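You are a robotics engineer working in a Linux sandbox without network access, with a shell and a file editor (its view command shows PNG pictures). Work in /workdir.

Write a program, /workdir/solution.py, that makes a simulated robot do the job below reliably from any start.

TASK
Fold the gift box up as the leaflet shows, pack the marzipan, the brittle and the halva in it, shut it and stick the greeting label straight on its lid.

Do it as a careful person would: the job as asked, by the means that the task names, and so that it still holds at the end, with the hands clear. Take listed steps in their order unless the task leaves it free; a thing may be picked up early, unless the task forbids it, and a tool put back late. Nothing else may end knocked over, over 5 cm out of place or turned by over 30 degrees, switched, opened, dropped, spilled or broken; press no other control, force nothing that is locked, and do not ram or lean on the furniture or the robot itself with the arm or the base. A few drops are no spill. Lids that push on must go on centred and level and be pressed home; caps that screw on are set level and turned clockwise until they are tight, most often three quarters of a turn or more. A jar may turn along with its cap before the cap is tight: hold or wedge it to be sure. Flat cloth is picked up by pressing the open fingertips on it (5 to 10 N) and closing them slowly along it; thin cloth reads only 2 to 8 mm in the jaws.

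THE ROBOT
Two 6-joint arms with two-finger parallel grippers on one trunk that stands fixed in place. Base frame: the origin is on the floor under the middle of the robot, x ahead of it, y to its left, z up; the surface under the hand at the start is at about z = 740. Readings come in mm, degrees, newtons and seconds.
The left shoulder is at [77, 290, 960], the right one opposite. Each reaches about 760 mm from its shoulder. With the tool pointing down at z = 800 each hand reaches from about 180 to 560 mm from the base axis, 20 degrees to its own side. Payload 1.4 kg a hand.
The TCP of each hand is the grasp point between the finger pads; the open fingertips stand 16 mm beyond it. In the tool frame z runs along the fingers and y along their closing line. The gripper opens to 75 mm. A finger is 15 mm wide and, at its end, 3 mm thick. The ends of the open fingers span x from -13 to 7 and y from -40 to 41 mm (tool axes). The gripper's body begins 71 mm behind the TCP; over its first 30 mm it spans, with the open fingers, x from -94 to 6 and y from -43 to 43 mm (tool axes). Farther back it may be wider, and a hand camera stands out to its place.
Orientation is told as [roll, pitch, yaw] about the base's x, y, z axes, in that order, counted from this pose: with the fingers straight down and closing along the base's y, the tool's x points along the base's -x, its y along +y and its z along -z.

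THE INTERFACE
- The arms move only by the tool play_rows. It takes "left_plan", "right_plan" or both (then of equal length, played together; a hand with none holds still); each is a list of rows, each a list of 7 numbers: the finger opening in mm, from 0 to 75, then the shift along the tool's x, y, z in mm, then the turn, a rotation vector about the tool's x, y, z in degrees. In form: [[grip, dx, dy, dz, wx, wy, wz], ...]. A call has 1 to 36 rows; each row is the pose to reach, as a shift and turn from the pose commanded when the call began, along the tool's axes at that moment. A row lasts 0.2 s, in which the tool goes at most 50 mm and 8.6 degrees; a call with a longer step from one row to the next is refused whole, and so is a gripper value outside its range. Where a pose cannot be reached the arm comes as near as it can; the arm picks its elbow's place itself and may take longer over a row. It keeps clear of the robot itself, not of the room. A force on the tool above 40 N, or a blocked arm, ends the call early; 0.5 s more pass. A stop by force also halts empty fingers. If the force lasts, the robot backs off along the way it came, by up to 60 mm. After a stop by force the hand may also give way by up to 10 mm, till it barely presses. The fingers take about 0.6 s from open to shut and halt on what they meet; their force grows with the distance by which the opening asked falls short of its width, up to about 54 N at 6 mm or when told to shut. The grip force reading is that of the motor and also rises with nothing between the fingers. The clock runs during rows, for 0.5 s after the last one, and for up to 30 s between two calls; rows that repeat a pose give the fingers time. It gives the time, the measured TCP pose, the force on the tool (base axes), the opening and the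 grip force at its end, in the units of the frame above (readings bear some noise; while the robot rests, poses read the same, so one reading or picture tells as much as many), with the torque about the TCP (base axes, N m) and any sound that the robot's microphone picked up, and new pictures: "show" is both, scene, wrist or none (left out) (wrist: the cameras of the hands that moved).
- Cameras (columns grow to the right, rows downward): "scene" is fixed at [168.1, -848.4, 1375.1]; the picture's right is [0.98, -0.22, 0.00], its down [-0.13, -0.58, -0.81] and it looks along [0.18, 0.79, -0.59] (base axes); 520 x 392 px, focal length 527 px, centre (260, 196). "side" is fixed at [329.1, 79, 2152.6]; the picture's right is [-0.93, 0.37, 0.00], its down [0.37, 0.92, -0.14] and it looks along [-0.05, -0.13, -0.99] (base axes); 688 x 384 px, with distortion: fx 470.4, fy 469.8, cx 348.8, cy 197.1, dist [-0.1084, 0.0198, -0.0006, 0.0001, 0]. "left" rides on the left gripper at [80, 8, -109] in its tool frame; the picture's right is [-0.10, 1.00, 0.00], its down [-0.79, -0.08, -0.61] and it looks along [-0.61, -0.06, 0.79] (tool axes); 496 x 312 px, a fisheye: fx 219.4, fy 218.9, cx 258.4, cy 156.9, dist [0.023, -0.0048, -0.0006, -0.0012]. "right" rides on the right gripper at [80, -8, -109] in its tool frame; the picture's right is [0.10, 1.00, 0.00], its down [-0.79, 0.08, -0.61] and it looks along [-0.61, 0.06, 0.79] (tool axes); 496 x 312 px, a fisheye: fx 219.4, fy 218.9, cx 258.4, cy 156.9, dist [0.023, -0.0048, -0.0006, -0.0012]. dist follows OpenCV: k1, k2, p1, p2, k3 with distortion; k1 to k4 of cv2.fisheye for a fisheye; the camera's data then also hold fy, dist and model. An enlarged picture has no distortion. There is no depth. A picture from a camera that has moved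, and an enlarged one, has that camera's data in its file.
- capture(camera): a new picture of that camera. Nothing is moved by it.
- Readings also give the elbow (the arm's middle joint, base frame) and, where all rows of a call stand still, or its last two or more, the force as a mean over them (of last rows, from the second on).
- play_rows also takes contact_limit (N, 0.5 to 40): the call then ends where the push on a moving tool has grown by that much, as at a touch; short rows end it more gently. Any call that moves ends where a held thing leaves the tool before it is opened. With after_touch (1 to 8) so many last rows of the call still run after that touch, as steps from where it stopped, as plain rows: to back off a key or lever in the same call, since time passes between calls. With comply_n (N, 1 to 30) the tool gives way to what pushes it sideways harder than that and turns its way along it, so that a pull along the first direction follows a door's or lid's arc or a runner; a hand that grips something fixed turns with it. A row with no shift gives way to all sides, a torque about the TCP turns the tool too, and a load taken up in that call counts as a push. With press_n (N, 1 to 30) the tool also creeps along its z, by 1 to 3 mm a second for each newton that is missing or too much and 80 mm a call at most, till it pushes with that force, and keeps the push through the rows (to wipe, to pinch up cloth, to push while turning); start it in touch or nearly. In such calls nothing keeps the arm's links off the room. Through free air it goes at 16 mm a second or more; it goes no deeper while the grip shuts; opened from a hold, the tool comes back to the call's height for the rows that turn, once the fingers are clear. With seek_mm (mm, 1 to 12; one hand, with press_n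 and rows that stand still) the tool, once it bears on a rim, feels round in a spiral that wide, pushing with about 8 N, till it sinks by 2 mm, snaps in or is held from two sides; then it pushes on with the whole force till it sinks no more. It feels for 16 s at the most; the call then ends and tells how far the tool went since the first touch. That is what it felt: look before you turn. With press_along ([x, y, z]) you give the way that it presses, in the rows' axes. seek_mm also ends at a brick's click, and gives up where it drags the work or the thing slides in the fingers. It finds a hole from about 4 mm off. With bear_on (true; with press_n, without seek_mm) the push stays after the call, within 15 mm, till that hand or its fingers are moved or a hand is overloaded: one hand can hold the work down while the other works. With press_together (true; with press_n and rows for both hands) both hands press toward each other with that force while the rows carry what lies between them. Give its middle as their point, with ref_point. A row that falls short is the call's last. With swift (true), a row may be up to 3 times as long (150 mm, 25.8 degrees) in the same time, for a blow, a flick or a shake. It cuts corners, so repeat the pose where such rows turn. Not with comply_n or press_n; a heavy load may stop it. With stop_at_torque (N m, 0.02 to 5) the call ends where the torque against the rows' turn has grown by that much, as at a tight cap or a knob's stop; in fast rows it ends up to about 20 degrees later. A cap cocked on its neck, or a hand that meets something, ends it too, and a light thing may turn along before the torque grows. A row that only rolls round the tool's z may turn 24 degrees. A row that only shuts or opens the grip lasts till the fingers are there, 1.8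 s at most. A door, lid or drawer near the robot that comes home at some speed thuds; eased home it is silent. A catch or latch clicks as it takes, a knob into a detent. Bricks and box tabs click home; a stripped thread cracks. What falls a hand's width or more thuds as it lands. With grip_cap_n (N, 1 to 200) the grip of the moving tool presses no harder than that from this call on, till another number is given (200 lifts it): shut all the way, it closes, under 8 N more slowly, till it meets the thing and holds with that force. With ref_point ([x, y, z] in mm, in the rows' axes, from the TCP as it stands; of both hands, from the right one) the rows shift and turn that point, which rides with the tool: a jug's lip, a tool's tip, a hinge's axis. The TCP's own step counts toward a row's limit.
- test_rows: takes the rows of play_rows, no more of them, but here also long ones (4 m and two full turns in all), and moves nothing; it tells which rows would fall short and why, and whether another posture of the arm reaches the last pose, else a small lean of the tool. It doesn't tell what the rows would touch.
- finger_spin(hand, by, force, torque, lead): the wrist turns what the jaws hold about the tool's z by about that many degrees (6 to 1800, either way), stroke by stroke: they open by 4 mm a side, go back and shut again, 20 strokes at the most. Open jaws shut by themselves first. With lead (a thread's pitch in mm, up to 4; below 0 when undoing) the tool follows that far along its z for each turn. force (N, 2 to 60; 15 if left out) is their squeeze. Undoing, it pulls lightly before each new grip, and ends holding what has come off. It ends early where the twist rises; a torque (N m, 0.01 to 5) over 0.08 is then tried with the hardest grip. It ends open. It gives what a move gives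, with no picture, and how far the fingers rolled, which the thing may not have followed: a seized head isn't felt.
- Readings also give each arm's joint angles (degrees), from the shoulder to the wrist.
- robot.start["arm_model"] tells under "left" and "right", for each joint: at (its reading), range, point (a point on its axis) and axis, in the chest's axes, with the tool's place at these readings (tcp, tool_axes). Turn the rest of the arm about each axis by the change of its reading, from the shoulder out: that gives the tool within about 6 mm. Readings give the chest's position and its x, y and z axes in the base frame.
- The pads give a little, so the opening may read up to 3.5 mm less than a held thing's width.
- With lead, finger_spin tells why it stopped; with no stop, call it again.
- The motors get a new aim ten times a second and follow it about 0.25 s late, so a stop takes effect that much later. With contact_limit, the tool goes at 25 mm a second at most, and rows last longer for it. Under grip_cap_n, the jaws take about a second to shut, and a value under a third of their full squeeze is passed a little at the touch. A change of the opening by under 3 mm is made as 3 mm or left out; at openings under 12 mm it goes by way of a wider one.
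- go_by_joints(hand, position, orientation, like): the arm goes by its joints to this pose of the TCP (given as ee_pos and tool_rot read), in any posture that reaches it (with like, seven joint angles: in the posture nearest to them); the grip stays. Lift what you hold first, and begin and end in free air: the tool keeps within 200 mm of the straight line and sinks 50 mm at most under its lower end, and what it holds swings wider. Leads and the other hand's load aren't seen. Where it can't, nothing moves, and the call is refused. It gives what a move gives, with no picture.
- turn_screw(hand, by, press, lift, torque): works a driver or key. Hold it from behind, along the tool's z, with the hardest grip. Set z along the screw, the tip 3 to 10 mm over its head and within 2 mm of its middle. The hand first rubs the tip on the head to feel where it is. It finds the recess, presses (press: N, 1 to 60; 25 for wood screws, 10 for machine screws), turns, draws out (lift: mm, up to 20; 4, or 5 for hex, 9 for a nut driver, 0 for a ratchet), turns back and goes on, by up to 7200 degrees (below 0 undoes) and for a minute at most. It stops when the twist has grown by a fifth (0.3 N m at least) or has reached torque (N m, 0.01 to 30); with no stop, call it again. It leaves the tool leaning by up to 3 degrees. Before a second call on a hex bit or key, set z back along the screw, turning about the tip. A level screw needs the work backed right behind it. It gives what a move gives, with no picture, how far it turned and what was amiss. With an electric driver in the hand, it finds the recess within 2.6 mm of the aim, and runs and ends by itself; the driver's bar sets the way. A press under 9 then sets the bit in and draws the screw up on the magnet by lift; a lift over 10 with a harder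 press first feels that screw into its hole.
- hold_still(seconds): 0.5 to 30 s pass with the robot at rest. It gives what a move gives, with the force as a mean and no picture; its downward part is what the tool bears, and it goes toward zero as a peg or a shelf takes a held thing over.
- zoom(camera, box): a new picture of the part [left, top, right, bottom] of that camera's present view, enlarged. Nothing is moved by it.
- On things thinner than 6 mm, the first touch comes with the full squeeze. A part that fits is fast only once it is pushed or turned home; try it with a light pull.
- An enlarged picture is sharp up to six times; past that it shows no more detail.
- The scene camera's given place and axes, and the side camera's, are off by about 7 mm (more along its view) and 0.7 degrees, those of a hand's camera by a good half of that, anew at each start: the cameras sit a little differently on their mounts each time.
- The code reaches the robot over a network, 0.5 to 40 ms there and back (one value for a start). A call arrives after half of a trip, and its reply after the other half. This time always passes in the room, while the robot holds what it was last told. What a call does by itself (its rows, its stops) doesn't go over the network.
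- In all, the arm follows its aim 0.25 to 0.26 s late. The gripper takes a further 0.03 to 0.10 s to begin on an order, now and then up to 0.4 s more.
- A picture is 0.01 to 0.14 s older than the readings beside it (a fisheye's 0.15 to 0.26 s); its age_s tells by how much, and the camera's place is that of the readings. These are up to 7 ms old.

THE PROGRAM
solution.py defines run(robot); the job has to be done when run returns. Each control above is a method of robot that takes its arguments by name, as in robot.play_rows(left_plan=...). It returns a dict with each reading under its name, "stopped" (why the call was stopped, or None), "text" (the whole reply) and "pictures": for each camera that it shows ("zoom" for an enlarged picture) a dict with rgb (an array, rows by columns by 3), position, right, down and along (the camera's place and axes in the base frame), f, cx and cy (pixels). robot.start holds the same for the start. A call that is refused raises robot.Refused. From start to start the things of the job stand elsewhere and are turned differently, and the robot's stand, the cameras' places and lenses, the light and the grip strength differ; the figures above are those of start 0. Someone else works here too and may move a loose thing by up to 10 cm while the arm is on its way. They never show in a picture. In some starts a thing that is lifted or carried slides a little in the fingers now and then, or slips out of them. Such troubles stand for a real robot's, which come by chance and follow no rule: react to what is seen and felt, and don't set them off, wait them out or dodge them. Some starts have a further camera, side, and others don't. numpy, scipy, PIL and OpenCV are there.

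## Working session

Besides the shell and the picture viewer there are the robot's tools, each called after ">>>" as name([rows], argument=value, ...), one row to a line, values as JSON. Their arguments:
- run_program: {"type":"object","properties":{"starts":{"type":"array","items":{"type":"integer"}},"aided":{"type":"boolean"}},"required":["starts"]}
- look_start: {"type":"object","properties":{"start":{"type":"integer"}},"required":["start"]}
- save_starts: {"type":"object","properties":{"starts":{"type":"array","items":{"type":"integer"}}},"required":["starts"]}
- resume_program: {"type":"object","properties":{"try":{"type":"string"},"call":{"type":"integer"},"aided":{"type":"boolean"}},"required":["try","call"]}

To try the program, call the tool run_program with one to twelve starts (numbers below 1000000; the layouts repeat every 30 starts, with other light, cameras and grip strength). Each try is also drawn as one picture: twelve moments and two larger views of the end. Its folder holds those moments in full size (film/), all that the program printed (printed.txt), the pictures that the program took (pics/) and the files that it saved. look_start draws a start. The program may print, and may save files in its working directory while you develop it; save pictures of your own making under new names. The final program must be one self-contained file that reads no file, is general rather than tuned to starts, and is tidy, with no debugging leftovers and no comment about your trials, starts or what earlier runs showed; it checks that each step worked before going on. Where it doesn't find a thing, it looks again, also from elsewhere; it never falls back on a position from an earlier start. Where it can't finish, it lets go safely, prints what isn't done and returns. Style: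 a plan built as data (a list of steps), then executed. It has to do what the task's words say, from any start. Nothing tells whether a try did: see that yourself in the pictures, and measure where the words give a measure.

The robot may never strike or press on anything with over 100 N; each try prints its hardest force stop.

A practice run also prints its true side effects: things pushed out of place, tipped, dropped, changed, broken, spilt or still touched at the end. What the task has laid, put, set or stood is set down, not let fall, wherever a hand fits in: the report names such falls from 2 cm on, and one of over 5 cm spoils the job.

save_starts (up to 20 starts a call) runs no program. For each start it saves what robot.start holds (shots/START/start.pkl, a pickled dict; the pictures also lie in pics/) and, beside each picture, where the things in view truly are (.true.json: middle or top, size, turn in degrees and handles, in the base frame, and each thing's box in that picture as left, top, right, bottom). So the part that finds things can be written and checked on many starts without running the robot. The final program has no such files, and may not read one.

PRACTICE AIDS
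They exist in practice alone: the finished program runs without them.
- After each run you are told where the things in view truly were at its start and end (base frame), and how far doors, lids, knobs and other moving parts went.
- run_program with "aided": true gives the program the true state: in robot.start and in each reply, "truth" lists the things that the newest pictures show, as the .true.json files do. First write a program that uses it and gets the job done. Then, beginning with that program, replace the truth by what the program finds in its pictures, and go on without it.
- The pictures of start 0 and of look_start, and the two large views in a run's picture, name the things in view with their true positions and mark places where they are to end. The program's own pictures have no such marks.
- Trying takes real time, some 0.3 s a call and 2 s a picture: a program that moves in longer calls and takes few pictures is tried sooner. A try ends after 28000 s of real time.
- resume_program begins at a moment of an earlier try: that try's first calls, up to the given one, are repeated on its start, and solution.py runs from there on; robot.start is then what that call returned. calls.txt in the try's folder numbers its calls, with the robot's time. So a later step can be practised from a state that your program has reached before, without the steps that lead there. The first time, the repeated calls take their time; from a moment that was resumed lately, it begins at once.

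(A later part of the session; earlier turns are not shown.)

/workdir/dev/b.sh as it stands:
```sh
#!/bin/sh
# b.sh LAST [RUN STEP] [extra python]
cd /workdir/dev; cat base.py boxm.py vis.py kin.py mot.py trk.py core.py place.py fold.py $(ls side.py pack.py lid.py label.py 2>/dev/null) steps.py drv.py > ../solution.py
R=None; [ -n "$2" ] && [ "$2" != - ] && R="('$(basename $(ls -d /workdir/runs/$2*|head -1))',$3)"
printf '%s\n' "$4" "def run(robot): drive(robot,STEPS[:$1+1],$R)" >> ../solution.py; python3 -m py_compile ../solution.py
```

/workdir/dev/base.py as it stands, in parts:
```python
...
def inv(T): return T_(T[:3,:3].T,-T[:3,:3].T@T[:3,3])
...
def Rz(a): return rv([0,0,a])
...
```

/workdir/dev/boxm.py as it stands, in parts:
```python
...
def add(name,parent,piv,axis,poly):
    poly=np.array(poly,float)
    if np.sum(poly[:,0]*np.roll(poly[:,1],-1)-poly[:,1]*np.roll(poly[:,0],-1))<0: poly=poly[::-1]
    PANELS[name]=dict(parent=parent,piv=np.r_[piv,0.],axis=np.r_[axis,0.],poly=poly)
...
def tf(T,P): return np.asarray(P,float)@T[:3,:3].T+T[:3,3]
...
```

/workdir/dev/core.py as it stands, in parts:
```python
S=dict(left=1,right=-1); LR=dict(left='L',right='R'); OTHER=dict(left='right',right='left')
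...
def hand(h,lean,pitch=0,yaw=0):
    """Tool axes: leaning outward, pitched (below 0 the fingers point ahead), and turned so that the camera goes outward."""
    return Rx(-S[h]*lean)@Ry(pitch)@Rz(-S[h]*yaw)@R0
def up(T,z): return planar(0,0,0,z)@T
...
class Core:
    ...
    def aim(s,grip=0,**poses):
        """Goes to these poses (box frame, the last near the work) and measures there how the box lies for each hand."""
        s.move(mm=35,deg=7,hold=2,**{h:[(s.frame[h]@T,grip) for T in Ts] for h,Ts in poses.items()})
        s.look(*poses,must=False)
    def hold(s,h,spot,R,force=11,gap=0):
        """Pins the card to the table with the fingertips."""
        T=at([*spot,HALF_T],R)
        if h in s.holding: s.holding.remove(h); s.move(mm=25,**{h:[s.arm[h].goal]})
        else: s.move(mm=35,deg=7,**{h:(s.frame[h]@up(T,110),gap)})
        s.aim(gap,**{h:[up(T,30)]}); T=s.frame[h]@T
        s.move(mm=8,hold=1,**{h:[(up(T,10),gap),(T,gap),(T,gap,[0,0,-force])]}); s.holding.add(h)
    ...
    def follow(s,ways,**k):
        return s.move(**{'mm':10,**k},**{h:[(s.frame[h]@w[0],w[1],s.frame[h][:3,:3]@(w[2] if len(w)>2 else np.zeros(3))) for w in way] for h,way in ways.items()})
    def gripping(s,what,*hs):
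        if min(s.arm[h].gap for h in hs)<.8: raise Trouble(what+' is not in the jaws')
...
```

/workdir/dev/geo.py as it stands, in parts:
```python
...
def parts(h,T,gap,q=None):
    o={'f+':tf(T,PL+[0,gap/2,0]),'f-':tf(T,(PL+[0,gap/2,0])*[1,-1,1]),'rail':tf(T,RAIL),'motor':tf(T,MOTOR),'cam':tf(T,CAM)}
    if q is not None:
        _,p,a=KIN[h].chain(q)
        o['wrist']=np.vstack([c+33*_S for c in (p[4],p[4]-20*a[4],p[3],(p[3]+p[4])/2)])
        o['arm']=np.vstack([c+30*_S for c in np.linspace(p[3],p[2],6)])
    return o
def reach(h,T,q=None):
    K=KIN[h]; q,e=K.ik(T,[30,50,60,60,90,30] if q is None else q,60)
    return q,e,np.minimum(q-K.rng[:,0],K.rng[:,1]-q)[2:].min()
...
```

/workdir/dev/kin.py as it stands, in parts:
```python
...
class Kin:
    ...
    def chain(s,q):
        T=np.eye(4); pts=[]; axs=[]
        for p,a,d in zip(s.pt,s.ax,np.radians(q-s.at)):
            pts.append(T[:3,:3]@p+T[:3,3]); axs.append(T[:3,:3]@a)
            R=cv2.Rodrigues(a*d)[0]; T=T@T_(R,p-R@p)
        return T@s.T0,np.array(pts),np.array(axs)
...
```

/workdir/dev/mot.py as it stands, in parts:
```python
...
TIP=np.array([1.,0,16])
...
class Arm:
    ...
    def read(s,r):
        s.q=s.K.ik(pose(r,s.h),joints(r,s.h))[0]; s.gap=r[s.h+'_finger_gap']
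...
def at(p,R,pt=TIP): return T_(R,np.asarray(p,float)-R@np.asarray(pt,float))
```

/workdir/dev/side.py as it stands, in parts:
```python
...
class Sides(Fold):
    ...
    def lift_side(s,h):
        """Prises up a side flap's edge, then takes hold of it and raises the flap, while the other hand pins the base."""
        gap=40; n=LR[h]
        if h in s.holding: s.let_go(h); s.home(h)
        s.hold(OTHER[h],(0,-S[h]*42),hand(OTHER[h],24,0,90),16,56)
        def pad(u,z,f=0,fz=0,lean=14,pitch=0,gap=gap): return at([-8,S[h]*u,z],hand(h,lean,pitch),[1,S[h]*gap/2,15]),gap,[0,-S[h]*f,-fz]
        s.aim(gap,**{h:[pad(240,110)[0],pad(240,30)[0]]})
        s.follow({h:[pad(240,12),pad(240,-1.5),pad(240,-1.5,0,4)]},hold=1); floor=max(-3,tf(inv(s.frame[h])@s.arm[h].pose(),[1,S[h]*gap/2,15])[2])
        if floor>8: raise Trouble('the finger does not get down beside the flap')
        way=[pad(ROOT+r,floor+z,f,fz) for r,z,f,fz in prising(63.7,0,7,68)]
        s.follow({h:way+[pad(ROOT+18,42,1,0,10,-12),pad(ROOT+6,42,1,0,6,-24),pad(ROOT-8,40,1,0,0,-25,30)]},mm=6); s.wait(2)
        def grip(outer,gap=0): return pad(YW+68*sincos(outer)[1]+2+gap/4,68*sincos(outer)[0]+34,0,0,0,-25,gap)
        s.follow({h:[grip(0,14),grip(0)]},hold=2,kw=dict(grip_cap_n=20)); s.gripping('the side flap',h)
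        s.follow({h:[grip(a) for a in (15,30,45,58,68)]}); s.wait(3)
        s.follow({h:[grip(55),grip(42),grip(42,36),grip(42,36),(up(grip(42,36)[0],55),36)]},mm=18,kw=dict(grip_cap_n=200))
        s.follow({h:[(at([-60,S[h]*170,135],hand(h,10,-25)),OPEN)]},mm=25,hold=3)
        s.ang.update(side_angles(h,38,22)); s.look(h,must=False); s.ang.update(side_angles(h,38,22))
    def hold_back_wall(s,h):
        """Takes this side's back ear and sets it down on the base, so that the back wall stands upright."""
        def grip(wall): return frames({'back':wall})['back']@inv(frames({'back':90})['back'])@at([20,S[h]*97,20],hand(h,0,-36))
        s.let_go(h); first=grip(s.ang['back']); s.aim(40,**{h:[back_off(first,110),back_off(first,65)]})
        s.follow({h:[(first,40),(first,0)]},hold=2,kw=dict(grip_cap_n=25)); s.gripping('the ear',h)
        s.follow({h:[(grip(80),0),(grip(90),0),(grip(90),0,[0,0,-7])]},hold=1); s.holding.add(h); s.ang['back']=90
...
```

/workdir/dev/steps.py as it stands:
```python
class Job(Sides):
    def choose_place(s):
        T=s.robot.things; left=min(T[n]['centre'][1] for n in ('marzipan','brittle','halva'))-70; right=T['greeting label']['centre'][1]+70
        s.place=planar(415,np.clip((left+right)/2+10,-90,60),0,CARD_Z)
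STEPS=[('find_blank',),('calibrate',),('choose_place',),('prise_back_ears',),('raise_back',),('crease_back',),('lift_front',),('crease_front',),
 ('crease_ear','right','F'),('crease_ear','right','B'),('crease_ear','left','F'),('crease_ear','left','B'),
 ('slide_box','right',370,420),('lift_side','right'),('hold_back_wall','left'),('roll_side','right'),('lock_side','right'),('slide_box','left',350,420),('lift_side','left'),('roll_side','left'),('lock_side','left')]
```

```bash
cd /workdir; cat dev/vis.py dev/kin.py dev/trk.py dev/drv.py
```

```text
def robust_fit(res,x,scale,steps=4,prior=None,eps=1e-2):
    """Gauss-Newton with Cauchy weights; prior: 1/sigma for each unknown"""
    x=np.array(x,float); P=np.zeros(len(x)) if prior is None else np.asarray(prior,float)**2
    for _ in range(steps):
        r=res(x); J=np.stack([(res(x+eps*e)-r)/eps for e in np.eye(len(x))],1)
        d=np.zeros(len(x))
        for _ in range(5):
            w=1/(1+((r+J@d)/scale)**2)/scale**2
            A=J.T@(J*w[:,None])+np.diag(P+1e-9); d=-np.linalg.solve(A,J.T@(w*r)+P*x)
        x=x+d
    return x,res(x),A
def peak(d,s):
    k=np.clip(np.argmax(d,1),1,d.shape[1]-2); a,b,c=np.take_along_axis(d,k[:,None]+[-1,0,1],1).T
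    return s[k]+(s[1]-s[0])*np.clip(.5*(a-c)/np.minimum(a-2*b+c,-1e-6),-1,1),b
FINGER_BACK=[(6,3.3,11),(6,4.2,6),(6,5.3,0),(6,6.35,-6),(6,7.6,-12),(6,9.95,-18),(6,12.45,-24),(6,15,-30)]
FINGER_PAD=[(-9.7,.4,12),(-14.3,.4,7),(-19.8,.4,0),(-23.9,.4,-7),(-28.2,.4,-14)]
FINGER_END=[(6,1.5,14.8)]
def finger_edges(gap):
    P=np.array(FINGER_BACK+FINGER_PAD+FINGER_END)+[0,gap/2,0]; D=np.array([(0,1,0)]*8+[(0,-1,0)]*5+[(0,0,1.)])
    return np.vstack([P,P*[1,-1,1]]),np.vstack([D,D*[1,-1,1]])
def fit_mount(pics,X,gap):
    p=pics[0]; img=cv2.GaussianBlur(np.mean([q['rgb'][...,1] for q in pics],0).astype(np.float32),(0,0),.6)
    P,D=finger_edges(gap); m=np.zeros(6)
    for reach in (14,8,5,3,2.5):
        u=project(p,P,X@delta(m)); n=project(p,P+D,X@delta(m))-u; n/=np.linalg.norm(n,axis=1)[:,None]
        s=np.arange(-reach-1,reach+1.1,.5); pr=np.log(sample(img,u[:,None]+s[None,:,None]*n[:,None])+20) if reach>4 else sample(img,u[:,None]+s[None,:,None]*n[:,None])
        t=u+peak(pr[:,4:]-pr[:,:-4],s[2:-2])[0][:,None]*n
        m,r,A=robust_fit(lambda m:((project(p,P,X@delta(m))-t)*n).sum(1),m,max(.4,reach/5),2,1/MOUNT_SPREAD)
    return m,A,np.median(np.abs(r))
MOUNT_SPREAD=np.array([2.5,2.5,4.5,.3,.3,.3])
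JOINTS=(0,1,3,4,5,6)
class Kin:
    def __init__(s,m,chest=960.):
        s.at=np.array(m['at'])[list(JOINTS)]; s.rng=np.array(m['range'])[list(JOINTS)]
        s.pt=np.array(m['point'])[list(JOINTS)]+[0,0,chest]; s.ax=np.array(m['axis'])[list(JOINTS)]
        s.ax/=np.linalg.norm(s.ax,axis=1)[:,None]
        u,_,v=np.linalg.svd(np.array(m['tool_axes']).T)
        s.T0=T_(u@v,np.array(m['tcp'])+[0,0,chest])
    def chain(s,q):
        T=np.eye(4); pts=[]; axs=[]
        for p,a,d in zip(s.pt,s.ax,np.radians(q-s.at)):
            pts.append(T[:3,:3]@p+T[:3,3]); axs.append(T[:3,:3]@a)
            R=cv2.Rodrigues(a*d)[0]; T=T@T_(R,p-R@p)
        return T@s.T0,np.array(pts),np.array(axs)
    def fk(s,q): return s.chain(q)[0]
    def jac(s,q):
        T,p,a=s.chain(q)
        return T,np.vstack([np.radians(np.cross(a,T[:3,3]-p)).T,a.T])
    def ik(s,G,q,n=30,spare=0):
        """The joints for a pose, and what is missed (mm, degrees). At the end of its reach the tool tilts rather than falls short."""
        q=np.array(q,float); w=np.array([1,1,1,.6,.6,.6]); low,high=s.rng[:,0]+spare*np.array([1,1,6,1,1,1]),s.rng[:,1]-spare
        for _ in range(n):
            T,J=s.jac(q); e=np.r_[G[:3,3]-T[:3,3],np.degrees(cv2.Rodrigues(G[:3,:3]@T[:3,:3].T)[0][:,0])]; J=J*w[:,None]
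            for _ in range(3):
                d=np.linalg.solve(J.T@J+.02*np.eye(6),J.T@(e*w)); stuck=((q<=low)&(d<0))|((q>=high)&(d>0))
                if not stuck.any(): break
                J[:,stuck]=0
            q=np.clip(q+d*min(1,12/max(1e-9,np.abs(d).max())),low,high)
            if np.abs(d).max()<.005: break
        return q,np.linalg.norm(e[:3])+np.linalg.norm(e[3:])/4
def joints(r,h): return np.array(r[h+'_joint angles'])[list(JOINTS)]
NAMES=list(PANELS)
HULL={n:cv2.convexHull(p['poly'].astype(np.float32),clockwise=False)[:,0].astype(float) for n,p in PANELS.items()}
def half_planes(poly):
    d=np.roll(poly,-1,0)-poly; n=np.c_[d[:,1],-d[:,0]]/np.linalg.norm(d,axis=1)[:,None]
    return n,(n*poly).sum(1)
SIDES={n:half_planes(p) for n,p in HULL.items()}
def outside(name,P):
    n,c=SIDES[name]; return (P[...,:2]@n.T-c).max(-1)
def rims(step=3.):
    rows=[]
    for k,(name,p) in enumerate(PANELS.items()):
        for a,b in zip(p['poly'],np.roll(p['poly'],-1,0)):
            L=np.linalg.norm(b-a)
            if L<6: continue
            d=(b-a)/L; n=np.array([d[1],-d[0]])
            for t in np.linspace(2.5,L-2.5,max(1,int(L/step))):
                q=a+d*t
                if abs(q[1])>227 and 19<abs(q[0])<45: continue
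                joint=[max(k,j) for j,o in enumerate(NAMES) if (PANELS[o]['parent']==name or p['parent']==o) and outside(o,q+n)<0]
                rows.append([*q,0,*n,0,k,joint[0] if joint else -1])
    rows=np.array(rows); return rows[:,:3],rows[:,3:6],rows[:,6].astype(int),rows[:,7].astype(int)
RIM,RIM_OUT,RIM_PANEL,RIM_HINGE=rims()
def stack(B,ang):
    F=frames(ang); return B@np.array([F[n] for n in NAMES])
def carry(F,P,k): return np.einsum('nij,nj->ni',F[k,:3,:3],P)+F[k,:3,3]
def first_hit(F,eye,P,own):
    """how far along each ray from the eye through P (1 at P) it first meets a panel other than its own"""
    best=np.full(len(P),np.inf)
    for k,name in enumerate(NAMES):
        o=(eye-F[k,:3,3])@F[k,:3,:3]; d=(P-eye)@F[k,:3,:3]
        t=(np.sign(o[2])*HALF_T-o[2])/np.where(np.abs(d[:,2])<1e-9,1e-9,d[:,2])
        best=np.where((t>0)&(t<best)&(own!=k)&(outside(name,o+t[:,None]*d)<0),t,best)
    return best
def corners(a,b): return np.array(np.meshgrid(*zip(a,b))).reshape(3,-1).T.astype(float)
def hand_parts(gap):
    plate=np.array([(6,0,16),(-5,0,16),(6,3.5,16),(6,8,-12),(-35,0,-15),(6,24,-50),(-55,0,-30),(6,0,-66)])
    root=np.array([(6,0,-30),(-55,0,-30),(-94,0,-43),(-94,0,-66),(6,24,-66),(6,24,-50),(-94,8,-66)])
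    fingers=[(part+[0,gap/2,0])*[1,s,1] for part in (plate,root) for s in (1,-1)]
    return fingers+[corners((-94,-43,-90),(6,43,-66)),corners((-76,-32,-260),(-12,32,-90)),corners((76,-20,-135),(104,20,-107))]
def hand_mask(p,C,hands):
    mask=np.zeros(p['rgb'].shape[:2],np.uint8)
    for T,gap,own in hands:
        for part in hand_parts(gap)[:5 if own else 7]:
            P=tf(T,np.vstack([part,(part[:,None]+part[None]).reshape(-1,3)/2])); d=P-C[:3,3]
            P=P[d@C[:3,2]>.1*np.linalg.norm(d,axis=1)]
            if len(P)>2:
                hull=cv2.convexHull(project(p,P,C).astype(np.int32)); cv2.fillConvexPoly(mask,hull,1); cv2.polylines(mask,[hull],True,1,7 if own else 17)
    return mask
class View:
    """A picture, prepared for finding the card in it. error: spread of the camera's place about pivot (mm, degrees)."""
    def __init__(s,p,C,hands=(),pivot=None,error=(4,1.2)):
        s.p,s.C,s.eye=p,C,C[:3,3]
        s.pivot=T_(np.eye(3),s.eye if pivot is None else pivot); s.error=np.repeat(error,3).astype(float)
        a=cv2.GaussianBlur(p['rgb'].astype(np.float32),(0,0),.8)
        s.green=np.log((a[...,1]+6)/(a[...,0]+6)); s.diff=a[...,1]-a[...,0]; s.light=np.log(a[...,1]+10)
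        rows,cols=np.indices(a.shape[:2])
        s.free=1.-hand_mask(p,C,hands).astype(np.float32)
        if p.get('model')=='fisheye': s.free[np.hypot(cols-p['cx'],rows-p['cy'])>236]=0
    def px(s,P): return project(s.p,P,s.C)
    def shift(s,x): return s.pivot@delta(x)@inv(s.pivot)
    def edges(s,F,ang,which=None):
        """The rim points that should show: place on the panel, panel, pixel, outward normal, and whether card lies beyond."""
        fold=np.array([ang.get(n,0.) for n in NAMES]+[0])[RIM_HINGE]
        use=(RIM_HINGE<0)|(fold>30)
        if which is not None: use&=np.isin(RIM_PANEL,which)
        k,N,fold,cut=RIM_PANEL[use],RIM_OUT[use],fold[use],RIM_HINGE[use]<0
        side=np.sign(np.einsum('nj,nj->n',s.eye-F[k,:3,3],F[k,:3,2]))
        L=RIM[use]+side[:,None]*[0,0,HALF_T]-N*(np.where(side>0,1.1,-.5)*HALF_T*np.tan(np.radians(np.minimum(fold,140))/2))[:,None]
        P=carry(F,L,k); u=s.px(P); far=np.linalg.norm(P-s.eye,axis=1)
        t=s.px(carry(F,L+np.cross([0,0,1],N),k))-u; n=np.c_[t[:,1],-t[:,0]]/(np.linalg.norm(t,axis=1)[:,None]+1e-9)
        scale=((s.px(carry(F,L+N,k))-u)*n).sum(1); n*=np.sign(scale)[:,None]; scale=np.abs(scale)
        band=((s.px(carry(F,L-side[:,None]*[0,0,2*HALF_T],k))-u)*n).sum(1)
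        ok=(scale>.12)&((P-s.eye)@s.C[:3,2]>.2*far)&(sample(s.free,u[:,None])[:,0]>.99)&((1-first_hit(F,s.eye,P,k))*far<2.5)
        beyond=first_hit(F,s.eye,carry(F,L+N*(3/np.maximum(scale,.3))[:,None],k),k)
        card=np.isfinite(beyond)&~(cut&(band>1.2))
        ok&=~(card&cut&((beyond-1)*far<6))
        return L[ok],k[ok],u[ok],n[ok],card[ok]
    def response(s,u,n,card,reach):
        """How much each place along the normals looks like the card's edge."""
        t=np.arange(-reach-2,reach+2.1,.5); pts=u[:,None]+t[None,:,None]*n[:,None]
        g,l,free,d=(sample(m,pts) for m in (s.green,s.light,s.free,s.diff))
        colour=np.clip((g[:,:-8]-.08)/.1,0,1)*np.clip((g[:,:-8]-np.minimum(g[:,6:-2],g[:,8:])-.06)/.12,0,1)
        colour*=np.clip((d[:,2:-6]-d[:,6:-2])/np.maximum(d[:,:-8],3),0,None)
        shade=np.clip((np.minimum(g[:,:-8],g[:,8:])-.08)/.1,0,1)*np.abs(l[:,2:-6]-l[:,6:-2])*2.5
        return t[4:-4],np.nan_to_num(np.where(card[:,None],np.maximum(colour,shade),colour)*free[:,:-8]*free[:,8:])
    def score(s,F,ang,which=None,reach=2):
        """Rim points that lie on an edge count for the model, the others against it."""
        L,k,u,n,card=s.edges(F,ang,which)
        if len(u)==0: return 0.
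        t,r=s.response(u,n,card,reach)
        return float(((np.minimum(r/.4,1)*np.exp(-.5*(t/reach)**2)).max(1)-np.where(card,.2,.4)).sum())
def family(name):
    ks=[]
    for k,n in enumerate(NAMES):
        if n==name or (PANELS[n]['parent'] and NAMES.index(PANELS[n]['parent']) in ks): ks.append(k)
    return ks
def planar(x,y,yaw,z=0.): return T_(Rz(yaw),[x,y,z])
class Fit:
    """The box's pose and hinge angles, and for each view the shift by which that camera sees it displaced."""
    def __init__(s,views,B,ang):
        s.views,s.B,s.ang=views,B,dict(ang); s.shifts=[np.eye(4)]*len(views); s.errors=np.zeros((len(views),6))
        s.count=0; s.share=0.; s.sigma={}; s.seen={}
    def score(s,ang=None,which=None,reach=2):
        ang=ang or s.ang; F=stack(s.B,ang)
        return sum(v.score(E@F,ang,which,reach) for v,E in zip(s.views,s.shifts))
    def scan(s,name,low,high):
        """Tries a hinge over its range and keeps the angle that the pictures bear out best."""
        tries=np.arange(low,high+1,3.)
        scores=[s.score({**s.ang,name:a},family(name),3)-.02*abs(a-s.ang.get(name,0)) for a in tries]
        s.ang[name]=tries[np.argmax(scores)]
    def refine(s,spread,moved=(10,10,3),reaches=(14,8,5,3,2.5)):
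        """Moves the model onto the edges in view. spread: how far off each hinge may be; moved: likewise the box."""
        free=list(spread); m=3+6*len(s.views); B,ang=s.B,s.ang
        x=np.r_[np.zeros(3),s.errors.ravel(),np.zeros(len(free))]
        prior=1/np.concatenate([moved,*[v.error for v in s.views],[spread[n] for n in free]])
        def state(x): return B@planar(*x[:3]),{**ang,**{n:ang.get(n,0.)+d for n,d in zip(free,x[m:])}},[v.shift(e) for v,e in zip(s.views,x[3:m].reshape(-1,6))]
        for reach in reaches:
            s.B,s.ang,s.shifts=state(x); F=stack(s.B,s.ang); found=[]; tally=[]
            for v,E in zip(s.views,s.shifts):
                L,k,u,n,card=v.edges(E@F,s.ang); off=top=np.zeros(0)
                if len(u):
                    t,r=v.response(u,n,card,reach); off,top=peak(r*np.exp(-.5*(t/reach)**2),t)
                ok=top>.12; found.append((L[ok],k[ok],(u+off[:,None]*n)[ok],n[ok],np.where(card,.6,1)[ok]))
                tally.append(np.c_[k,card,ok&(np.abs(off)<1.3)])
            if sum(len(f[0]) for f in found)<20: return s
            def misses(x):
                B,ang,shifts=state(x); F=stack(B,ang)
                return np.concatenate([((v.px(carry(E@F,L,k))-goal)*n).sum(1)*w for v,E,(L,k,goal,n,w) in zip(s.views,shifts,found)])
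            x,_,A=robust_fit(misses,x,max(.6,reach/4),2,prior*2)
        s.B,s.ang,s.shifts=state(x); s.errors=x[3:m].reshape(-1,6); k,card,good=np.vstack(tally).T
        s.count=int(good.sum()); s.share=good[card==0].sum()/max(1,(card==0).sum())
        s.sigma=dict(zip(free,2*np.sqrt(np.diag(np.linalg.inv(A)))[m:])); s.seen={n:int(good[k==j].sum()) for j,n in enumerate(NAMES)}
        return s
    def sound(s): return s.count>60 and s.share>.62
def inner_points(step=22.):
    P,k=[],[]
    for j,name in enumerate(NAMES):
        low,high=HULL[name].min(0)+7,HULL[name].max(0)-7
        grid=np.array([(x,y,0) for x in np.linspace(low[0],high[0],int((high[0]-low[0])/step)+2) for y in np.linspace(low[1],high[1],int(max(0,high[1]-low[1])/step)+2)])
        grid=grid[outside(name,grid)<-5]; P.append(grid); k+=[j]*len(grid)
    return np.vstack(P),np.array(k)
INNER,INNER_PANEL=inner_points()
def search(views,B,ang,shift,turn,keep=4):
    """The poses within shift (mm) and turn (degrees) of B at which the model covers the most green, best first."""
    F=stack(np.eye(4),ang); cut=np.flatnonzero(RIM_HINGE<0)[::5]
    inner=carry(F,INNER,INNER_PANEL); ring=carry(F,RIM[cut]+16*RIM_OUT[cut],RIM_PANEL[cut])
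    steps=np.arange(-shift,shift+1,12.); grid=np.array([(x,y,0) for x in steps for y in steps]); turns=np.arange(-turn,turn+1,5.)
    total=np.zeros((len(turns),len(grid)))
    for v in views:
        clear=ring[np.isinf(first_hit(F,tf(inv(B),v.eye),ring,-1))]; P=np.vstack([inner,clear])
        weight=np.r_[np.ones(len(inner)),-.7*np.ones(len(clear))]; evidence=cv2.blur(np.clip(v.green/.2,-1,1)*v.free,(5,5))
        for j,a in enumerate(turns):
            W=tf(B@planar(0,0,a),P)+grid[:,None]; ahead=(W-v.eye)@v.C[:3,2]>10
            total[j]+=(np.nan_to_num(sample(evidence,v.px(W)))*ahead)@weight
    out=[]
    for _ in range(keep):
        j,i=np.unravel_index(np.argmax(total),total.shape); out.append(planar(*grid[i,:2],0)@B@planar(0,0,turns[j]))
        total[np.ix_(np.abs(turns-turns[j])<8,np.linalg.norm(grid-grid[i],axis=1)<20)]=-np.inf
    return out
def ints(v): return ','.join(f'{x:.0f}' for x in v)
SHORT={'front wall':'front','back wall':'back','lid':'lid','tuck flap':'tuck'}
for s_,n_ in (('left','L'),('right','R')):
    SHORT.update({s_+' outer wall':'outer'+n_,s_+' wall top':'top'+n_,s_+' inner wall':'inner'+n_,s_+' front ear':'earF'+n_,s_+' back ear':'earB'+n_,s_+' lid wing':'wing'+n_})
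class Rec:
    def __init__(s,robot,n):
        s._r=robot; s.start=robot.start; s.Refused=robot.Refused; s.n=n; s.things={}; s.fresh={}; s.eat(robot.start)
    def eat(s,r):
        for t in r.get('truth',[]):
            s.things[t['name']]=t
            if 'now' in t and t['name'][9:] in SHORT: s.fresh[SHORT[t['name'][9:]]]=t['now']
    def __getattr__(s,n):
        def f(**k):
            if n=='play_rows': s.fresh={}
            r=getattr(s._r,n)(**k); s.n+=1; s.eat(r)
            if 'heard' in r: print('   HEARD',s.n,repr(r['heard']))
            return r
        return f
class Dev(Job):
    def true_things(s):
        T=s.robot.things; L=T['greeting label']; sw=[T[n] for n in ('marzipan','brittle','halva')]; c=np.mean([t['centre'] for t in sw],0); ax=np.array(sw[0]['centre'])-sw[2]['centre']
        s.label=planar(*L['centre'][:2],L['yaw']+90,815); s.board=planar(*c[:2],np.degrees(np.arctan2(ax[1],ax[0])),748)
        s.sweets={t['name']:planar(*t['centre'][:2],t['yaw'],748) for t in sw}
    def true_B(s):
        t=s.robot.things['gift box']; return planar(*t['centre'][:2],t['yaw']+90,CARD_Z)
    def seen(s,hs,f):
        r=s.robot; D=inv(s.true_B())@f.B if r.things else np.eye(4); bad=[f'{n}={f.ang[n]:.0f}({a:.0f})' for n,a in r.fresh.items() if abs(a-f.ang[n])>5]
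        if bad or not f.sound() or f.share<.75 or np.linalg.norm(D[:2,3])>9 or VERBOSE:
            print(f'  look#{len(s.log)}',''.join(h[0] for h in hs),f.count,f'{f.share:.2f} d{ints([*D[:2,3],yaw_of(D)])}',*bad,*[ints(e[:3]) for e in f.errors if VERBOSE])
        s.log.append(dict(step=s.step,views=[(v.p,v.C,v.pivot,v.error) for v in f.views],hs=hs,hands={h:(a.pose(),a.gap) for h,a in s.arm.items()},B0=s.B,ang0=dict(s.ang),B=f.B,ang=dict(f.ang),shifts=f.shifts,true=dict(r.fresh),trueB=s.true_B() if r.things else None))
    def peek(s,name='',cam='scene',size=210,at=(10,0,60)):
        p=s.cams.get(cam) or s.robot.capture(camera=cam)['pictures'][cam]; s.cams[cam]=p
        m=tf(s.B,at); u=project(p,m); w=size*p['f']/np.linalg.norm(m-p['position']); hh,ww=p['rgb'].shape[:2]
        r=s.robot.zoom(camera=cam,box=[int(v) for v in (max(0,u[0]-w),max(0,u[1]-w*.7),min(ww,u[0]+w),min(hh,u[1]+w*.7))])
        s.peeks.append((f'{s.step} {name}',r['pictures']['zoom']['rgb']))
    def state(s,names=None): return ' '.join(f'{n}={a:.0f}' for n,a in s.ang.items() if abs(a)>9 and n not in s.robot.fresh and names is None).upper()+' '+ ' '.join(f'{n}={a:.0f}' for n,a in sorted(s.robot.fresh.items()) if (abs(a)>4 if names is None else n in names))
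    def follow(s,ways,**k):
        n=max(map(len,ways.values()))
        if not TRACE or n<=TRACE[0] or not s.step.startswith(TSTEP): return super().follow(ways,**k)
        for i in range(0,n,TRACE[0]):
            r=super().follow({h:w[i:i+TRACE[0]] or w[-1:] for h,w in ways.items()},**k); [s.robot.capture(camera=c) for c in list(s.cams)+list(ways)]
            print('   ',i,ints([*s.true_B()[:2,3],yaw_of(s.true_B()),s.robot.things['gift box']['tilt']]),s.state(TRACE[1:]).split('  ')[-1],*[f'{ints(tf(inv(s.frame[h])@s.arm[h].pose(),TIP))} e{ints(s.frame[h][:3,:3].T@s.bot.err(h))}' for h in ways])
            if TPEEK: s.peek(str(i),**TPEEK)
        return r
    def wait(s,seconds):
        super().wait(seconds)
        if PEEK: s.peek('wait',**WPEEK); [s.robot.capture(camera=c) for c in WCAM]; [s.robot.capture(camera=c) for c in s.cams]; print('   held',ints([*s.true_B()[:2,3],yaw_of(s.true_B())]) if s.robot.things else '',s.state(WATCH),*[f'e{ints(s.bot.err(h))}' for h in H])
def drive(robot,steps,resume=None):
    """steps: names of Dev methods with arguments; resume: (run, index of the last step done)"""
    if resume:
        d=pickle.load(open(f'/workdir/runs/{resume[0]}/state{resume[1]}.pkl','rb')); s=Dev.__new__(Dev); s.robot=Rec(robot,d.pop('n')); s.robot.things=d.pop('things')
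        s.bot=Bot.__new__(Bot); s.bot.robot=s.robot; s.bot.r=robot.start; s.bot.heard=[]; s.arm=s.bot.arm={}
        for h,v in d.pop('arm').items():
            a=s.arm[h]=Arm.__new__(Arm); a.__dict__.update(v); a.K=Kin.__new__(Kin); a.K.__dict__.update(v['K'])
        s.__dict__.update(d); s.ang.update(FIX)
        if not hasattr(s,'label'): s.true_things()
    else: s=Dev(Rec(robot,0)); s.cams={c:p for c,p in robot.start['pictures'].items() if c not in H}
    s.log=[]; s.peeks=[]; trail=[]; play=s.bot.play
    def logged(ways,**k):
        trail.extend((s.step,h,s.B,w[0],w[1],dict(s.ang),s.frame[h],s.robot.n,[(ways[g][min(i,len(ways[g])-1)][:2] if g in ways else (a.goal,a.grip)) for g,a in s.arm.items() if g!=h][0]) for h,v in ways.items() for i,w in enumerate(v)); return play(ways,**k)
    s.bot.play=logged
    try:
        for i,(name,*args) in enumerate(steps):
            if resume and i<=resume[1]: continue
            s.step=f'{i}{name}'; getattr(s,name)(*args); t=s.robot.things.get('gift box')
            print(i,name,*args,'@',s.robot.n,ints([*t['centre'][:2],t['yaw']+90,t['tilt']]) if t else '',s.state())
            d={k:v for k,v in s.__dict__.items() if k not in ('robot','bot','arm','log','peeks')}
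            pickle.dump({**d,'n':s.robot.n,'things':s.robot.things,'arm':{h:a.__dict__|{'K':a.K.__dict__} for h,a in s.arm.items()}},open(f'state{i}.pkl','wb'))
    except Trouble as e: print('TROUBLE',s.step,e); s.peek('trouble')
    finally: pickle.dump((s.log,s.peeks),open('log.pkl','wb')); pickle.dump(trail,open('trail.pkl','wb'))
WATCH=None; WPEEK={}; WCAM=(); VERBOSE=0; PEEK=1; FIX={}; TRACE=None; TPEEK=None; TSTEP=""
```

```bash
cd /workdir; cat dev/geo.py dev/tchk.py dev/lib.py dev/sh2.py dev/off.py dev/foot.py
```

```text
exec(open('/workdir/dev/lib.py').read())
_d,_=shot(7); KIN={h:Kin(_d['arm_model'][h]) for h in H}; SG=dict(left=1,right=-1)
def _plate():
    zs=np.array([15,11,6,0,-7,-15,-22,-30,-40,-50,-60]); xe=np.interp(-zs,[-15,-6,15,30,40,43,60],[-4,-14,-35,-55,-75,-94,-94]); th=np.interp(-zs,[-15,0,12,30,50,60],[3,5.3,7.6,15,24,24]); o=[]
    for z,x0,t in zip(zs,xe,th):
        for x in np.linspace(x0,6,max(2,int((6-x0)/9)+1)):
            o+=[(x,0,z),(x,max(3,t*np.interp(x,[x0,6],[.25,1])),z)]
    return np.array(o)
PL=_plate()
def _box(a,b,s=12):
    g=np.meshgrid(*[np.linspace(p,q,max(2,int((q-p)/s)+1)) for p,q in zip(a,b)],indexing='ij'); P=np.stack(g,-1).reshape(-1,3)
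    return P[((P==a)|(P==b)).any(1)]
RAIL=_box([-94,-43,-90],[6,43,-66]); MOTOR=np.array([(-44.5+29*np.cos(a),29*np.sin(a),z) for a in np.arange(0,6.2,.5) for z in np.arange(-195,-89,15)])
CAM=np.vstack([_box([76,-20,-135],[104,20,-107]),np.linspace([-15,0,-130],[80,0,-122],9)])
_S=np.random.RandomState(0).randn(40,3); _S/=np.linalg.norm(_S,axis=1)[:,None]
def parts(h,T,gap,q=None):
    o={'f+':tf(T,PL+[0,gap/2,0]),'f-':tf(T,(PL+[0,gap/2,0])*[1,-1,1]),'rail':tf(T,RAIL),'motor':tf(T,MOTOR),'cam':tf(T,CAM)}
    if q is not None:
        _,p,a=KIN[h].chain(q)
        o['wrist']=np.vstack([c+33*_S for c in (p[4],p[4]-20*a[4],p[3],(p[3]+p[4])/2)])
        o['arm']=np.vstack([c+30*_S for c in np.linspace(p[3],p[2],6)])
    return o
def reach(h,T,q=None):
    K=KIN[h]; q,e=K.ik(T,[30,50,60,60,90,30] if q is None else q,60)
    return q,e,np.minimum(q-K.rng[:,0],K.rng[:,1]-q)[2:].min()
def pdist(P,poly):
    a=poly; d=np.roll(poly,-1,0)-a; r=P[:,None,:2]-a
    t=np.clip((r*d).sum(2)/(d*d).sum(1),0,1); e=np.linalg.norm(r-t[...,None]*d,axis=2).min(1)
    ins=((d[:,0]*r[...,1]-d[:,1]*r[...,0])>=-1e-6).all(1)
    return np.hypot(np.where(ins,0,e),P[:,2])-1.5
def clear(pp,B,ang,skip=(),lim=12):
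    F=frames(ang); o={}
    for k,P in pp.items():
        o[k,'table']=P[:,2].min()-740
        for n in PANELS:
            o[k,n]=pdist(tf(inv(B@F[n]),P),HULL[n]).min()
    return {f'{k}/{n}':round(v) for (k,n),v in o.items() if v<lim and not any(n.startswith(s) and k[0]=='f' for s in skip)}
def hh(p1,p2):
    from scipy.spatial import cKDTree
    return min((round(cKDTree(a).query(b)[0].min()),k,n) for k,a in p1.items() for n,b in p2.items())
def BX(x,y=0,yaw=0): return T_(Rz(yaw),[x,y,741.5])
def frame(z,x):
    z=np.array(z,float); z/=np.linalg.norm(z); x=np.array(x,float); x=x-z*(x@z); x/=np.linalg.norm(x); return np.stack([x,np.cross(z,x),z],1)
def fingers(gap): return np.vstack([PL+[0,gap/2,0],(PL+[0,gap/2,0])*[1,-1,1]])
def dense(gap):
    zs=np.linspace(15,-50,27); xe=np.interp(-zs,[-15,-6,15,30,40,43,60],[-4,-14,-35,-55,-75,-94,-94]); th=np.interp(-zs,[-15,0,12,30,50,60],[3,5.3,7.6,15,24,24])
    P=np.vstack([np.c_[xe,0*zs+3,zs],np.c_[0*zs+6,th,zs],np.c_[xe,0*zs,zs],np.c_[0*zs+6,0*zs,zs]])+[0,gap/2,0]
    return np.vstack([P,P*[1,-1,1]])
def touch(F,poly,R,spot,gap=0,side=-1):
    """tool pose with the tip over `spot` of the panel and the fingers just touching its face"""
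    T=at([*spot,0],F[:3,:3].T@R); P=tf(T,dense(gap)); ins=pdist(P*[1,1,0],poly)<-1
    T[2,3]+=side*(1.5-(P[ins,2]*side).min()); return F@T
def hand(h,lean,pitch,yaw): return Rx(-SG[h]*lean)@Ry(pitch)@Rz(-SG[h]*yaw)@R0
exec(open('/workdir/dev/geo.py').read())
import os
run=sorted(glob.glob('/workdir/runs/*'),key=os.path.getmtime)[-1] if sys.argv[1]=='-' else glob.glob(f'/workdir/runs/{sys.argv[1]}*')[0]
trail=pickle.load(open(run+'/trail.pkl','rb')); lim=float(os.environ.get('L',5)); out={}; last={}
for step,h,B,T,g,ang,E,n,(To,go) in trail:
    if len(sys.argv)>2 and not any(step.startswith(a) for a in sys.argv[2:]): continue
    if h in last and np.abs(last[h]-T).max()<.01: continue
    last[h]=T; pp=parts(h,T,g); tip=tf(inv(E)@T,TIP)
    far={k:(P[np.linalg.norm(P-tf(T,TIP),axis=1)>g/2+32] if k[0]=='f' else P) for k,P in pp.items()}
    c=clear(far,E,ang,lim=lim)
    if np.linalg.norm(T[:3,3]-To[:3,3])<220:
        d=hh(pp,parts(h,To,go))
        if d[0]<16: c['HH']=d[0]
    for k,v in c.items():
        key=(step,h[0],k.replace('f+','f').replace('f-','f'))
        if key not in out or v<out[key][0]: out[key]=(v,n,tip)
cur=None
for (step,h,k),(v,n,tip) in out.items():
    if step!=cur: print('\n'+step,end=': '); cur=step
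    print(f"{h} {k}={v}@{n}({','.join(str(int(x)) for x in tip)})",end='; ')
import sys,glob
for f in ('base','boxm','vis','kin','mot','trk'): exec(open(f'/workdir/dev/{f}.py').read())
exec(open('/workdir/dev/ortho.py').read().split('from base import *')[1])
def shot(i):
    d=pickle.load(open(f'/workdir/shots/{i}/start.pkl','rb')); T={}
    for f in glob.glob(f'/workdir/shots/{i}/pics/*.true.json'):
        for t in json.load(open(f))['things']: T[t['name']]=t
    return d,T
def boxT(T):
    b=T['gift box']; return T_(Rz(b['yaw']+90),np.array(b['centre'])+[0,0,.4])
def save(fn,a): cv2.imwrite('/workdir/v/'+fn,np.ascontiguousarray(a[:,:,::-1]))
def tile(ims,n):
    h=max(i.shape[0] for i in ims); w=max(i.shape[1] for i in ims)
    ims=[np.pad(i,((0,h-i.shape[0]),(0,w-i.shape[1]),(0,0))) for i in ims]
    while len(ims)%n: ims.append(0*ims[0])
    return np.vstack([np.hstack(ims[k:k+n]) for k in range(0,len(ims),n)])
def lastrun():
    import os
    return sorted(glob.glob('/workdir/runs/*'))[-1]
def loadrec(run):
    f=open((glob.glob(f'/workdir/runs/{run}*')[0] if run!='-' else lastrun())+'/rec.pkl','rb'); o=[]
    while True:
        try: o.append(pickle.load(f))
        except EOFError: return o
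class Replay:
    class Refused(Exception): pass
    def __init__(s,run): s.rec=loadrec(run); s.start=s.rec[0][2]; s.i=0
    def __getattr__(s,n):
        def f(**k):
            s.i+=1; assert s.rec[s.i][0]==n,(s.i,n,s.rec[s.i][0]); return s.rec[s.i][2]
        return f

def draw_edges(v,B,ang,z=1.):
    img=cv2.resize((255*(v.p['rgb']/255.)**.7).astype(np.uint8),None,fx=z,fy=z); L,k,u,n,card=v.edges(stack(B,ang),ang)
    for q,c in zip(u*z-.5,card): cv2.circle(img,(int(q[0]*4),int(q[1]*4)),2,(255,255,0) if c else (255,0,255),-1,cv2.LINE_AA,2)
    return img
exec(open('/workdir/dev/lib.py').read())
import os
def getrun(a): return sorted(glob.glob('/workdir/runs/*'),key=os.path.getmtime)[-1] if a=='-' else glob.glob(f'/workdir/runs/{a}*')[0]
def views_of(e): return [View(p,C,[(*e['hands'][h],h==c) for h in H],pv[:3,3],er[[0,3]]) for c,(p,C,pv,er) in zip(e['hs'],e['views'])]
if __name__=='__main__':
    log,peeks=pickle.load(open(getrun(sys.argv[1])+'/log.pkl','rb')); ims=[]; W=int(os.environ.get('W',400))
    for a in sys.argv[2:]:
        if a[0]=='p':
            for i in (eval(f'[{a[1:]}]') if a[1:] else range(len(peeks))): ims.append((f'p{i} {peeks[i][0]}',(255*(peeks[i][1]/255.)**.7).astype(np.uint8)))
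        else:
            for i in eval(f'[{a}]'):
                e=log[i]
                for v,E in zip(views_of(e),e['shifts']): ims.append((f"{i} {e['step']}",draw_edges(v,E@e['B'],e['ang'],max(1,W/496))))
    out=[]
    for n,a in ims:
        a=cv2.resize(a,(W,int(a.shape[0]*W/a.shape[1])),interpolation=cv2.INTER_AREA); cv2.putText(a,n,(3,14),0,.5,(255,255,0),1,cv2.LINE_AA); out.append(a)
    save('a.png',tile(out,min(len(out),int(os.environ.get('N',4)))))
exec(open('/workdir/dev/geo.py').read())
_gt=touch
for f in ('core','place','fold','side','pack','lid','label'):
    try: exec(open(f'/workdir/dev/{f}.py').read())
    except FileNotFoundError: pass
def fake(B,ang,cls=None):
    s=(cls or Fold).__new__(cls or Fold); s.B=B; s.ang={**{n:0. for n in NAMES},**ang}; s.frame={h:B for h in H}; s.holding=set(); return s
def check(s,h,way,panel=None,angs=None,holder=None,skip=(),every=1):
    for i,w in list(enumerate(way))[::every]:
        T,g=w[:2]; q,e,m=reach(h,s.B@T); pp=parts(h,s.B@T,g,q); P=tf(inv(s.B),np.vstack(list(pp.values())))
        A={**s.ang,panel:angs[i]} if panel else s.ang
        print(round(angs[i]) if panel else i,tf(T,TIP).round(),'e',round(e),'m',round(m),'u',round(np.abs(P[P[:,2]<82,1]).max(initial=0)),'hh',hh(pp,holder)[0] if holder else '','cam',pp['cam'].mean(0).round(),clear(pp,s.B,A,skip=skip+((panel,) if panel else ())))
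def check_stroke(s,h,panel,keys,spot,holder=None,every=2,**k):
    way=s.stroke(h,panel,keys,spot,**k); K=np.array(keys,float); angs=np.interp(np.linspace(0,len(K)-1,len(way)),range(len(K)),K[:,0]); check(s,h,way,panel,angs,holder,every=every)
exec(open('/workdir/dev/off.py').read())
import os
run=sorted(glob.glob('/workdir/runs/*'),key=os.path.getmtime)[-1] if sys.argv[1]=='-' else glob.glob(f'/workdir/runs/{sys.argv[1]}*')[0]
tr=pickle.load(open(run+'/trail.pkl','rb')); out={}
for st,h,B,T,g in tr: out.setdefault((st,h),[]).append(tf(inv(B),np.vstack(list(parts(h,T,g).values()))))
xs=np.arange(-160,181,40); print('x',xs)
for (st,h),P in out.items():
    P=np.vstack(P)
    for z in ((80,) if h=='right' else (30,10)):
        u=[int(np.abs(P[(P[:,2]<z)&(np.abs(P[:,0]-x)<=20),1]).max(initial=0)) for x in xs]
        if max(u)>170: print(st,h,z,u)
```

```bash
cd /workdir; ls runs | tail -5; cat runs/074*/printed.txt | tail -20; tail -5 runs/074*/calls.txt | cut -c1-300; L=14 python3 dev/tchk.py 074; W=500 N=2 python3 dev/sh2.py - p
```

```text
070_start7
071_start7
072_start7
073_start7
074_start7
17 slide_box left 350 420 @ 256 364,1,2,0 FRONT=88 BACK=88 EARFR=90 EARBR=90 earBL=87 earFL=89 innerR=93 outerR=90 topR=86
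STOP stopped in row 4 (right hand): the arm was blocked (forearm on something outside); the commanded pose is now the measured one
TROUBLE 18lift_side stopped in row 4 (right hand): the arm was blocked (forearm on something outside); the commanded pose is now the measured one
255 441.2 s capture
256 441.2 s capture
257 442.6 s play_rows
258 443.9 s play_rows
259 444.0 s zoom

18lift_side: r f/lid=12@257(0,-42,31); 
```

View /workdir/v/a.png

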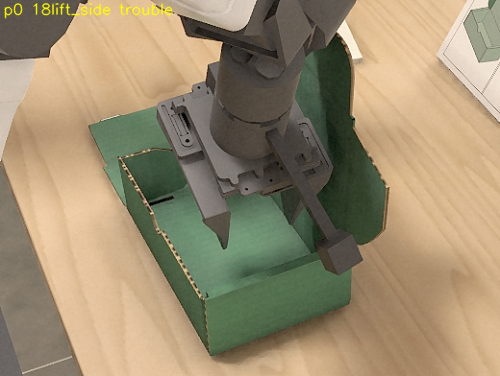

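```bash
cd /workdir; cat > /tmp/a.py <<'E'
exec(open('/workdir/dev/geo.py').read())
trail=pickle.load(open(glob.glob('/workdir/runs/074*')[0]+'/trail.pkl','rb'))
for step,h,B,T,g,ang,E,n,_ in trail:
    q,e,m=reach(h,T); _,p,a=KIN[h].chain(q)
    print(n,tf(inv(E)@T,TIP).round(),[tf(inv(E),x).round() for x in p[2:5]],q.round())
print(KIN['right'].pt,KIN['right'].ax,KIN['right'].T0)
print(ang)
E
python3 /tmp/a.py; ls runs/074*/ runs/074*/film
```

```text
256 [ -17. -127.  165.] [array([-240., -250.,  472.]), array([ -18., -142.,  425.]), array([  27., -121.,  357.])] [ 27.  15. 100.  58.  75. -52.]
256 [-11. -99. 147.] [array([-232., -240.,  469.]), array([ -17., -123.,  407.]), array([ 28., -98., 340.])] [ 30.  17. 100.  52.  73. -52.]
256 [ -6. -70. 129.] [array([-222., -229.,  464.]), array([ -16., -104.,  388.]), array([ 30., -76., 323.])] [ 33.  21. 100.  47.  72. -53.]
256 [ -0. -42. 111.] [array([-211., -216.,  457.]), array([-15., -85., 368.]), array([ 32., -54., 306.])] [ 35.  24. 100.  42.  70. -54.]
257 [ -0. -42.  85.] [array([-203., -211.,  452.]), array([-15., -85., 341.]), array([ 32., -54., 279.])] [ 35.  27. 103.  36.  70. -54.]
257 [ -0. -42.  58.] [array([-194., -204.,  446.]), array([-15., -85., 315.]), array([ 32., -54., 252.])] [ 35.  30. 105.  31.  70. -54.]
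257 [ -0. -42.  31.] [array([-183., -197.,  438.]), array([-15., -85., 288.]), array([ 32., -54., 226.])] [ 35.  33. 107.  26.  70. -54.]
257 [ -0. -42.  31.] [array([-183., -197.,  438.]), array([-15., -85., 288.]), array([ 32., -54., 226.])] [ 35.  33. 107.  26.  70. -54.]
257 [ -0. -42.  31.] [array([-183., -197.,  438.]), array([-15., -85., 288.]), array([ 32., -54., 226.])] [ 35.  33. 107.  26.  70. -54.]
[[  60.  -300.   919.1]
 [  74.5 -286.2  960. ]
 [ 123.9 -239.6 1215.1]
 [ 307.1  -66.6 1227. ]
 [ 336.1  -39.2 1153.2]
 [ 307.3  -66.  1117.7]] [[ 0.   0.   1. ]
 [-0.7  0.7  0. ]
 [-0.7  0.7  0. ]
 [-0.7  0.7  0. ]
 [-0.7 -0.7 -0. ]
 [-0.   0.  -1. ]] [[ -1.   -0.   -0.  263. ]
 [ -0.    1.    0.  -65.1]
 [  0.    0.   -1.  986.8]
 [  0.    0.    0.    1. ]]
{'base': 0.0, 'front': np.float64(88.0526111743455), 'back': np.float64(87.6539443967619), 'lid': np.float64(0.09094033808000168), 'tuck': 0.0, 'outerL': 0.0, 'topL': 0.0, 'innerL': 0.0, 'earFL': np.float64(87.4147197100042), 'earBL': np.float64(85.12839228323018), 'wingL': 0.0, 'outerR': np.float64(89.38767035793444), 'topR': np.float64(89.51385194715), 'innerR': np.float64(89.75570623461535), 'earFR': 90, 'earBR': 90, 'wingR': 0.0}
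runs/074_start7/:
calls.txt
film
film.png
log.pkl
pics
printed.txt
solution.py
state17.pkl
trail.pkl

runs/074_start7/film:
00_441s.png
01_441s.png
02_441s.png
03_441s.png
04_441s.png
05_441s.png
06_444s.png
07_444s.png
08_444s.png
09_444s.png
10_444s.png
11_444s.png
```

```bash
cd /workdir; python3 - <<'E'
import re
s=open('dev/tchk.py').read()
s=s.replace("last[h]=T; pp=parts(h,T,g);","last[h]=T; Q[h]=reach(h,T,Q.get(h))[0]; pp=parts(h,T,g,Q[h]);").replace("out={}; last={}","out={}; last={}; Q={}")
open('dev/tchk.py','w').write(s)
s=open('dev/side.py').read()
s=s.replace("""        s.hold(OTHER[h],(0,-S[h]*42),hand(OTHER[h],24,0,90),16,56)
""","""        if OTHER[h] not in s.holding: s.hold(OTHER[h],(-7,-S[h]*42),Rz(-S[h]*12)@hand(OTHER[h],26,0,90),16,56)
""")
s=s.replace("""    def hold_back_wall(""","""    def hold_side_wall(s,h):
        \"\"\"Takes the box by a finished side wall and holds it down on the table.\"\"\"
        T=at([-12,S[h]*95,30],hand(h,0,-27)); s.aim(40,**{h:[up(T,110),up(T,60)]})
        s.follow({h:[(T,40),(T,0)]},hold=2,kw=dict(grip_cap_n=30)); s.gripping('the side wall',h)
        s.follow({h:[(T,0,[0,0,-13])]},hold=1); s.holding.add(h)
    def hold_back_wall(""")
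open('dev/side.py','w').write(s)
s=open('dev/steps.py').read()
s=s.replace("('slide_box','left',350,420),","('hold_side_wall','right'),")
open('dev/steps.py','w').write(s)
E
L=6 python3 dev/tchk.py 073; echo; L=6 python3 dev/tchk.py 072; dev/b.sh 20 072 16 "FIX=dict(earFR=90,earBR=90); WATCH=('outerL','topL','innerL'); WCAM=('left','right'); WPEEK=dict(cam='side',size=150,at=(0,80,40))"
```

```text
18lift_side: r wrist/tuck=-1@259(-4,-50,1); r f/front=1@259(-4,-50,1); l rail/wingL=-1@263(-8,156,44); l f/wingL=-1@263(-7,141,39); l rail/tuck=4@271(-7,125,96); 
19roll_side: l f/innerL=-1@283(-3,101,70); l rail/innerL=-1@283(-3,89,69); Traceback (most recent call last):
  File "/workdir/dev/tchk.py", line 5, in <module>
    for step,h,B,T,g,ang,E,n,(To,go) in trail:
        ^^^^^^^^^^^^^^^^^^^^^^^^^^^^
ValueError: not enough values to unpack (expected 9, got 5)
```

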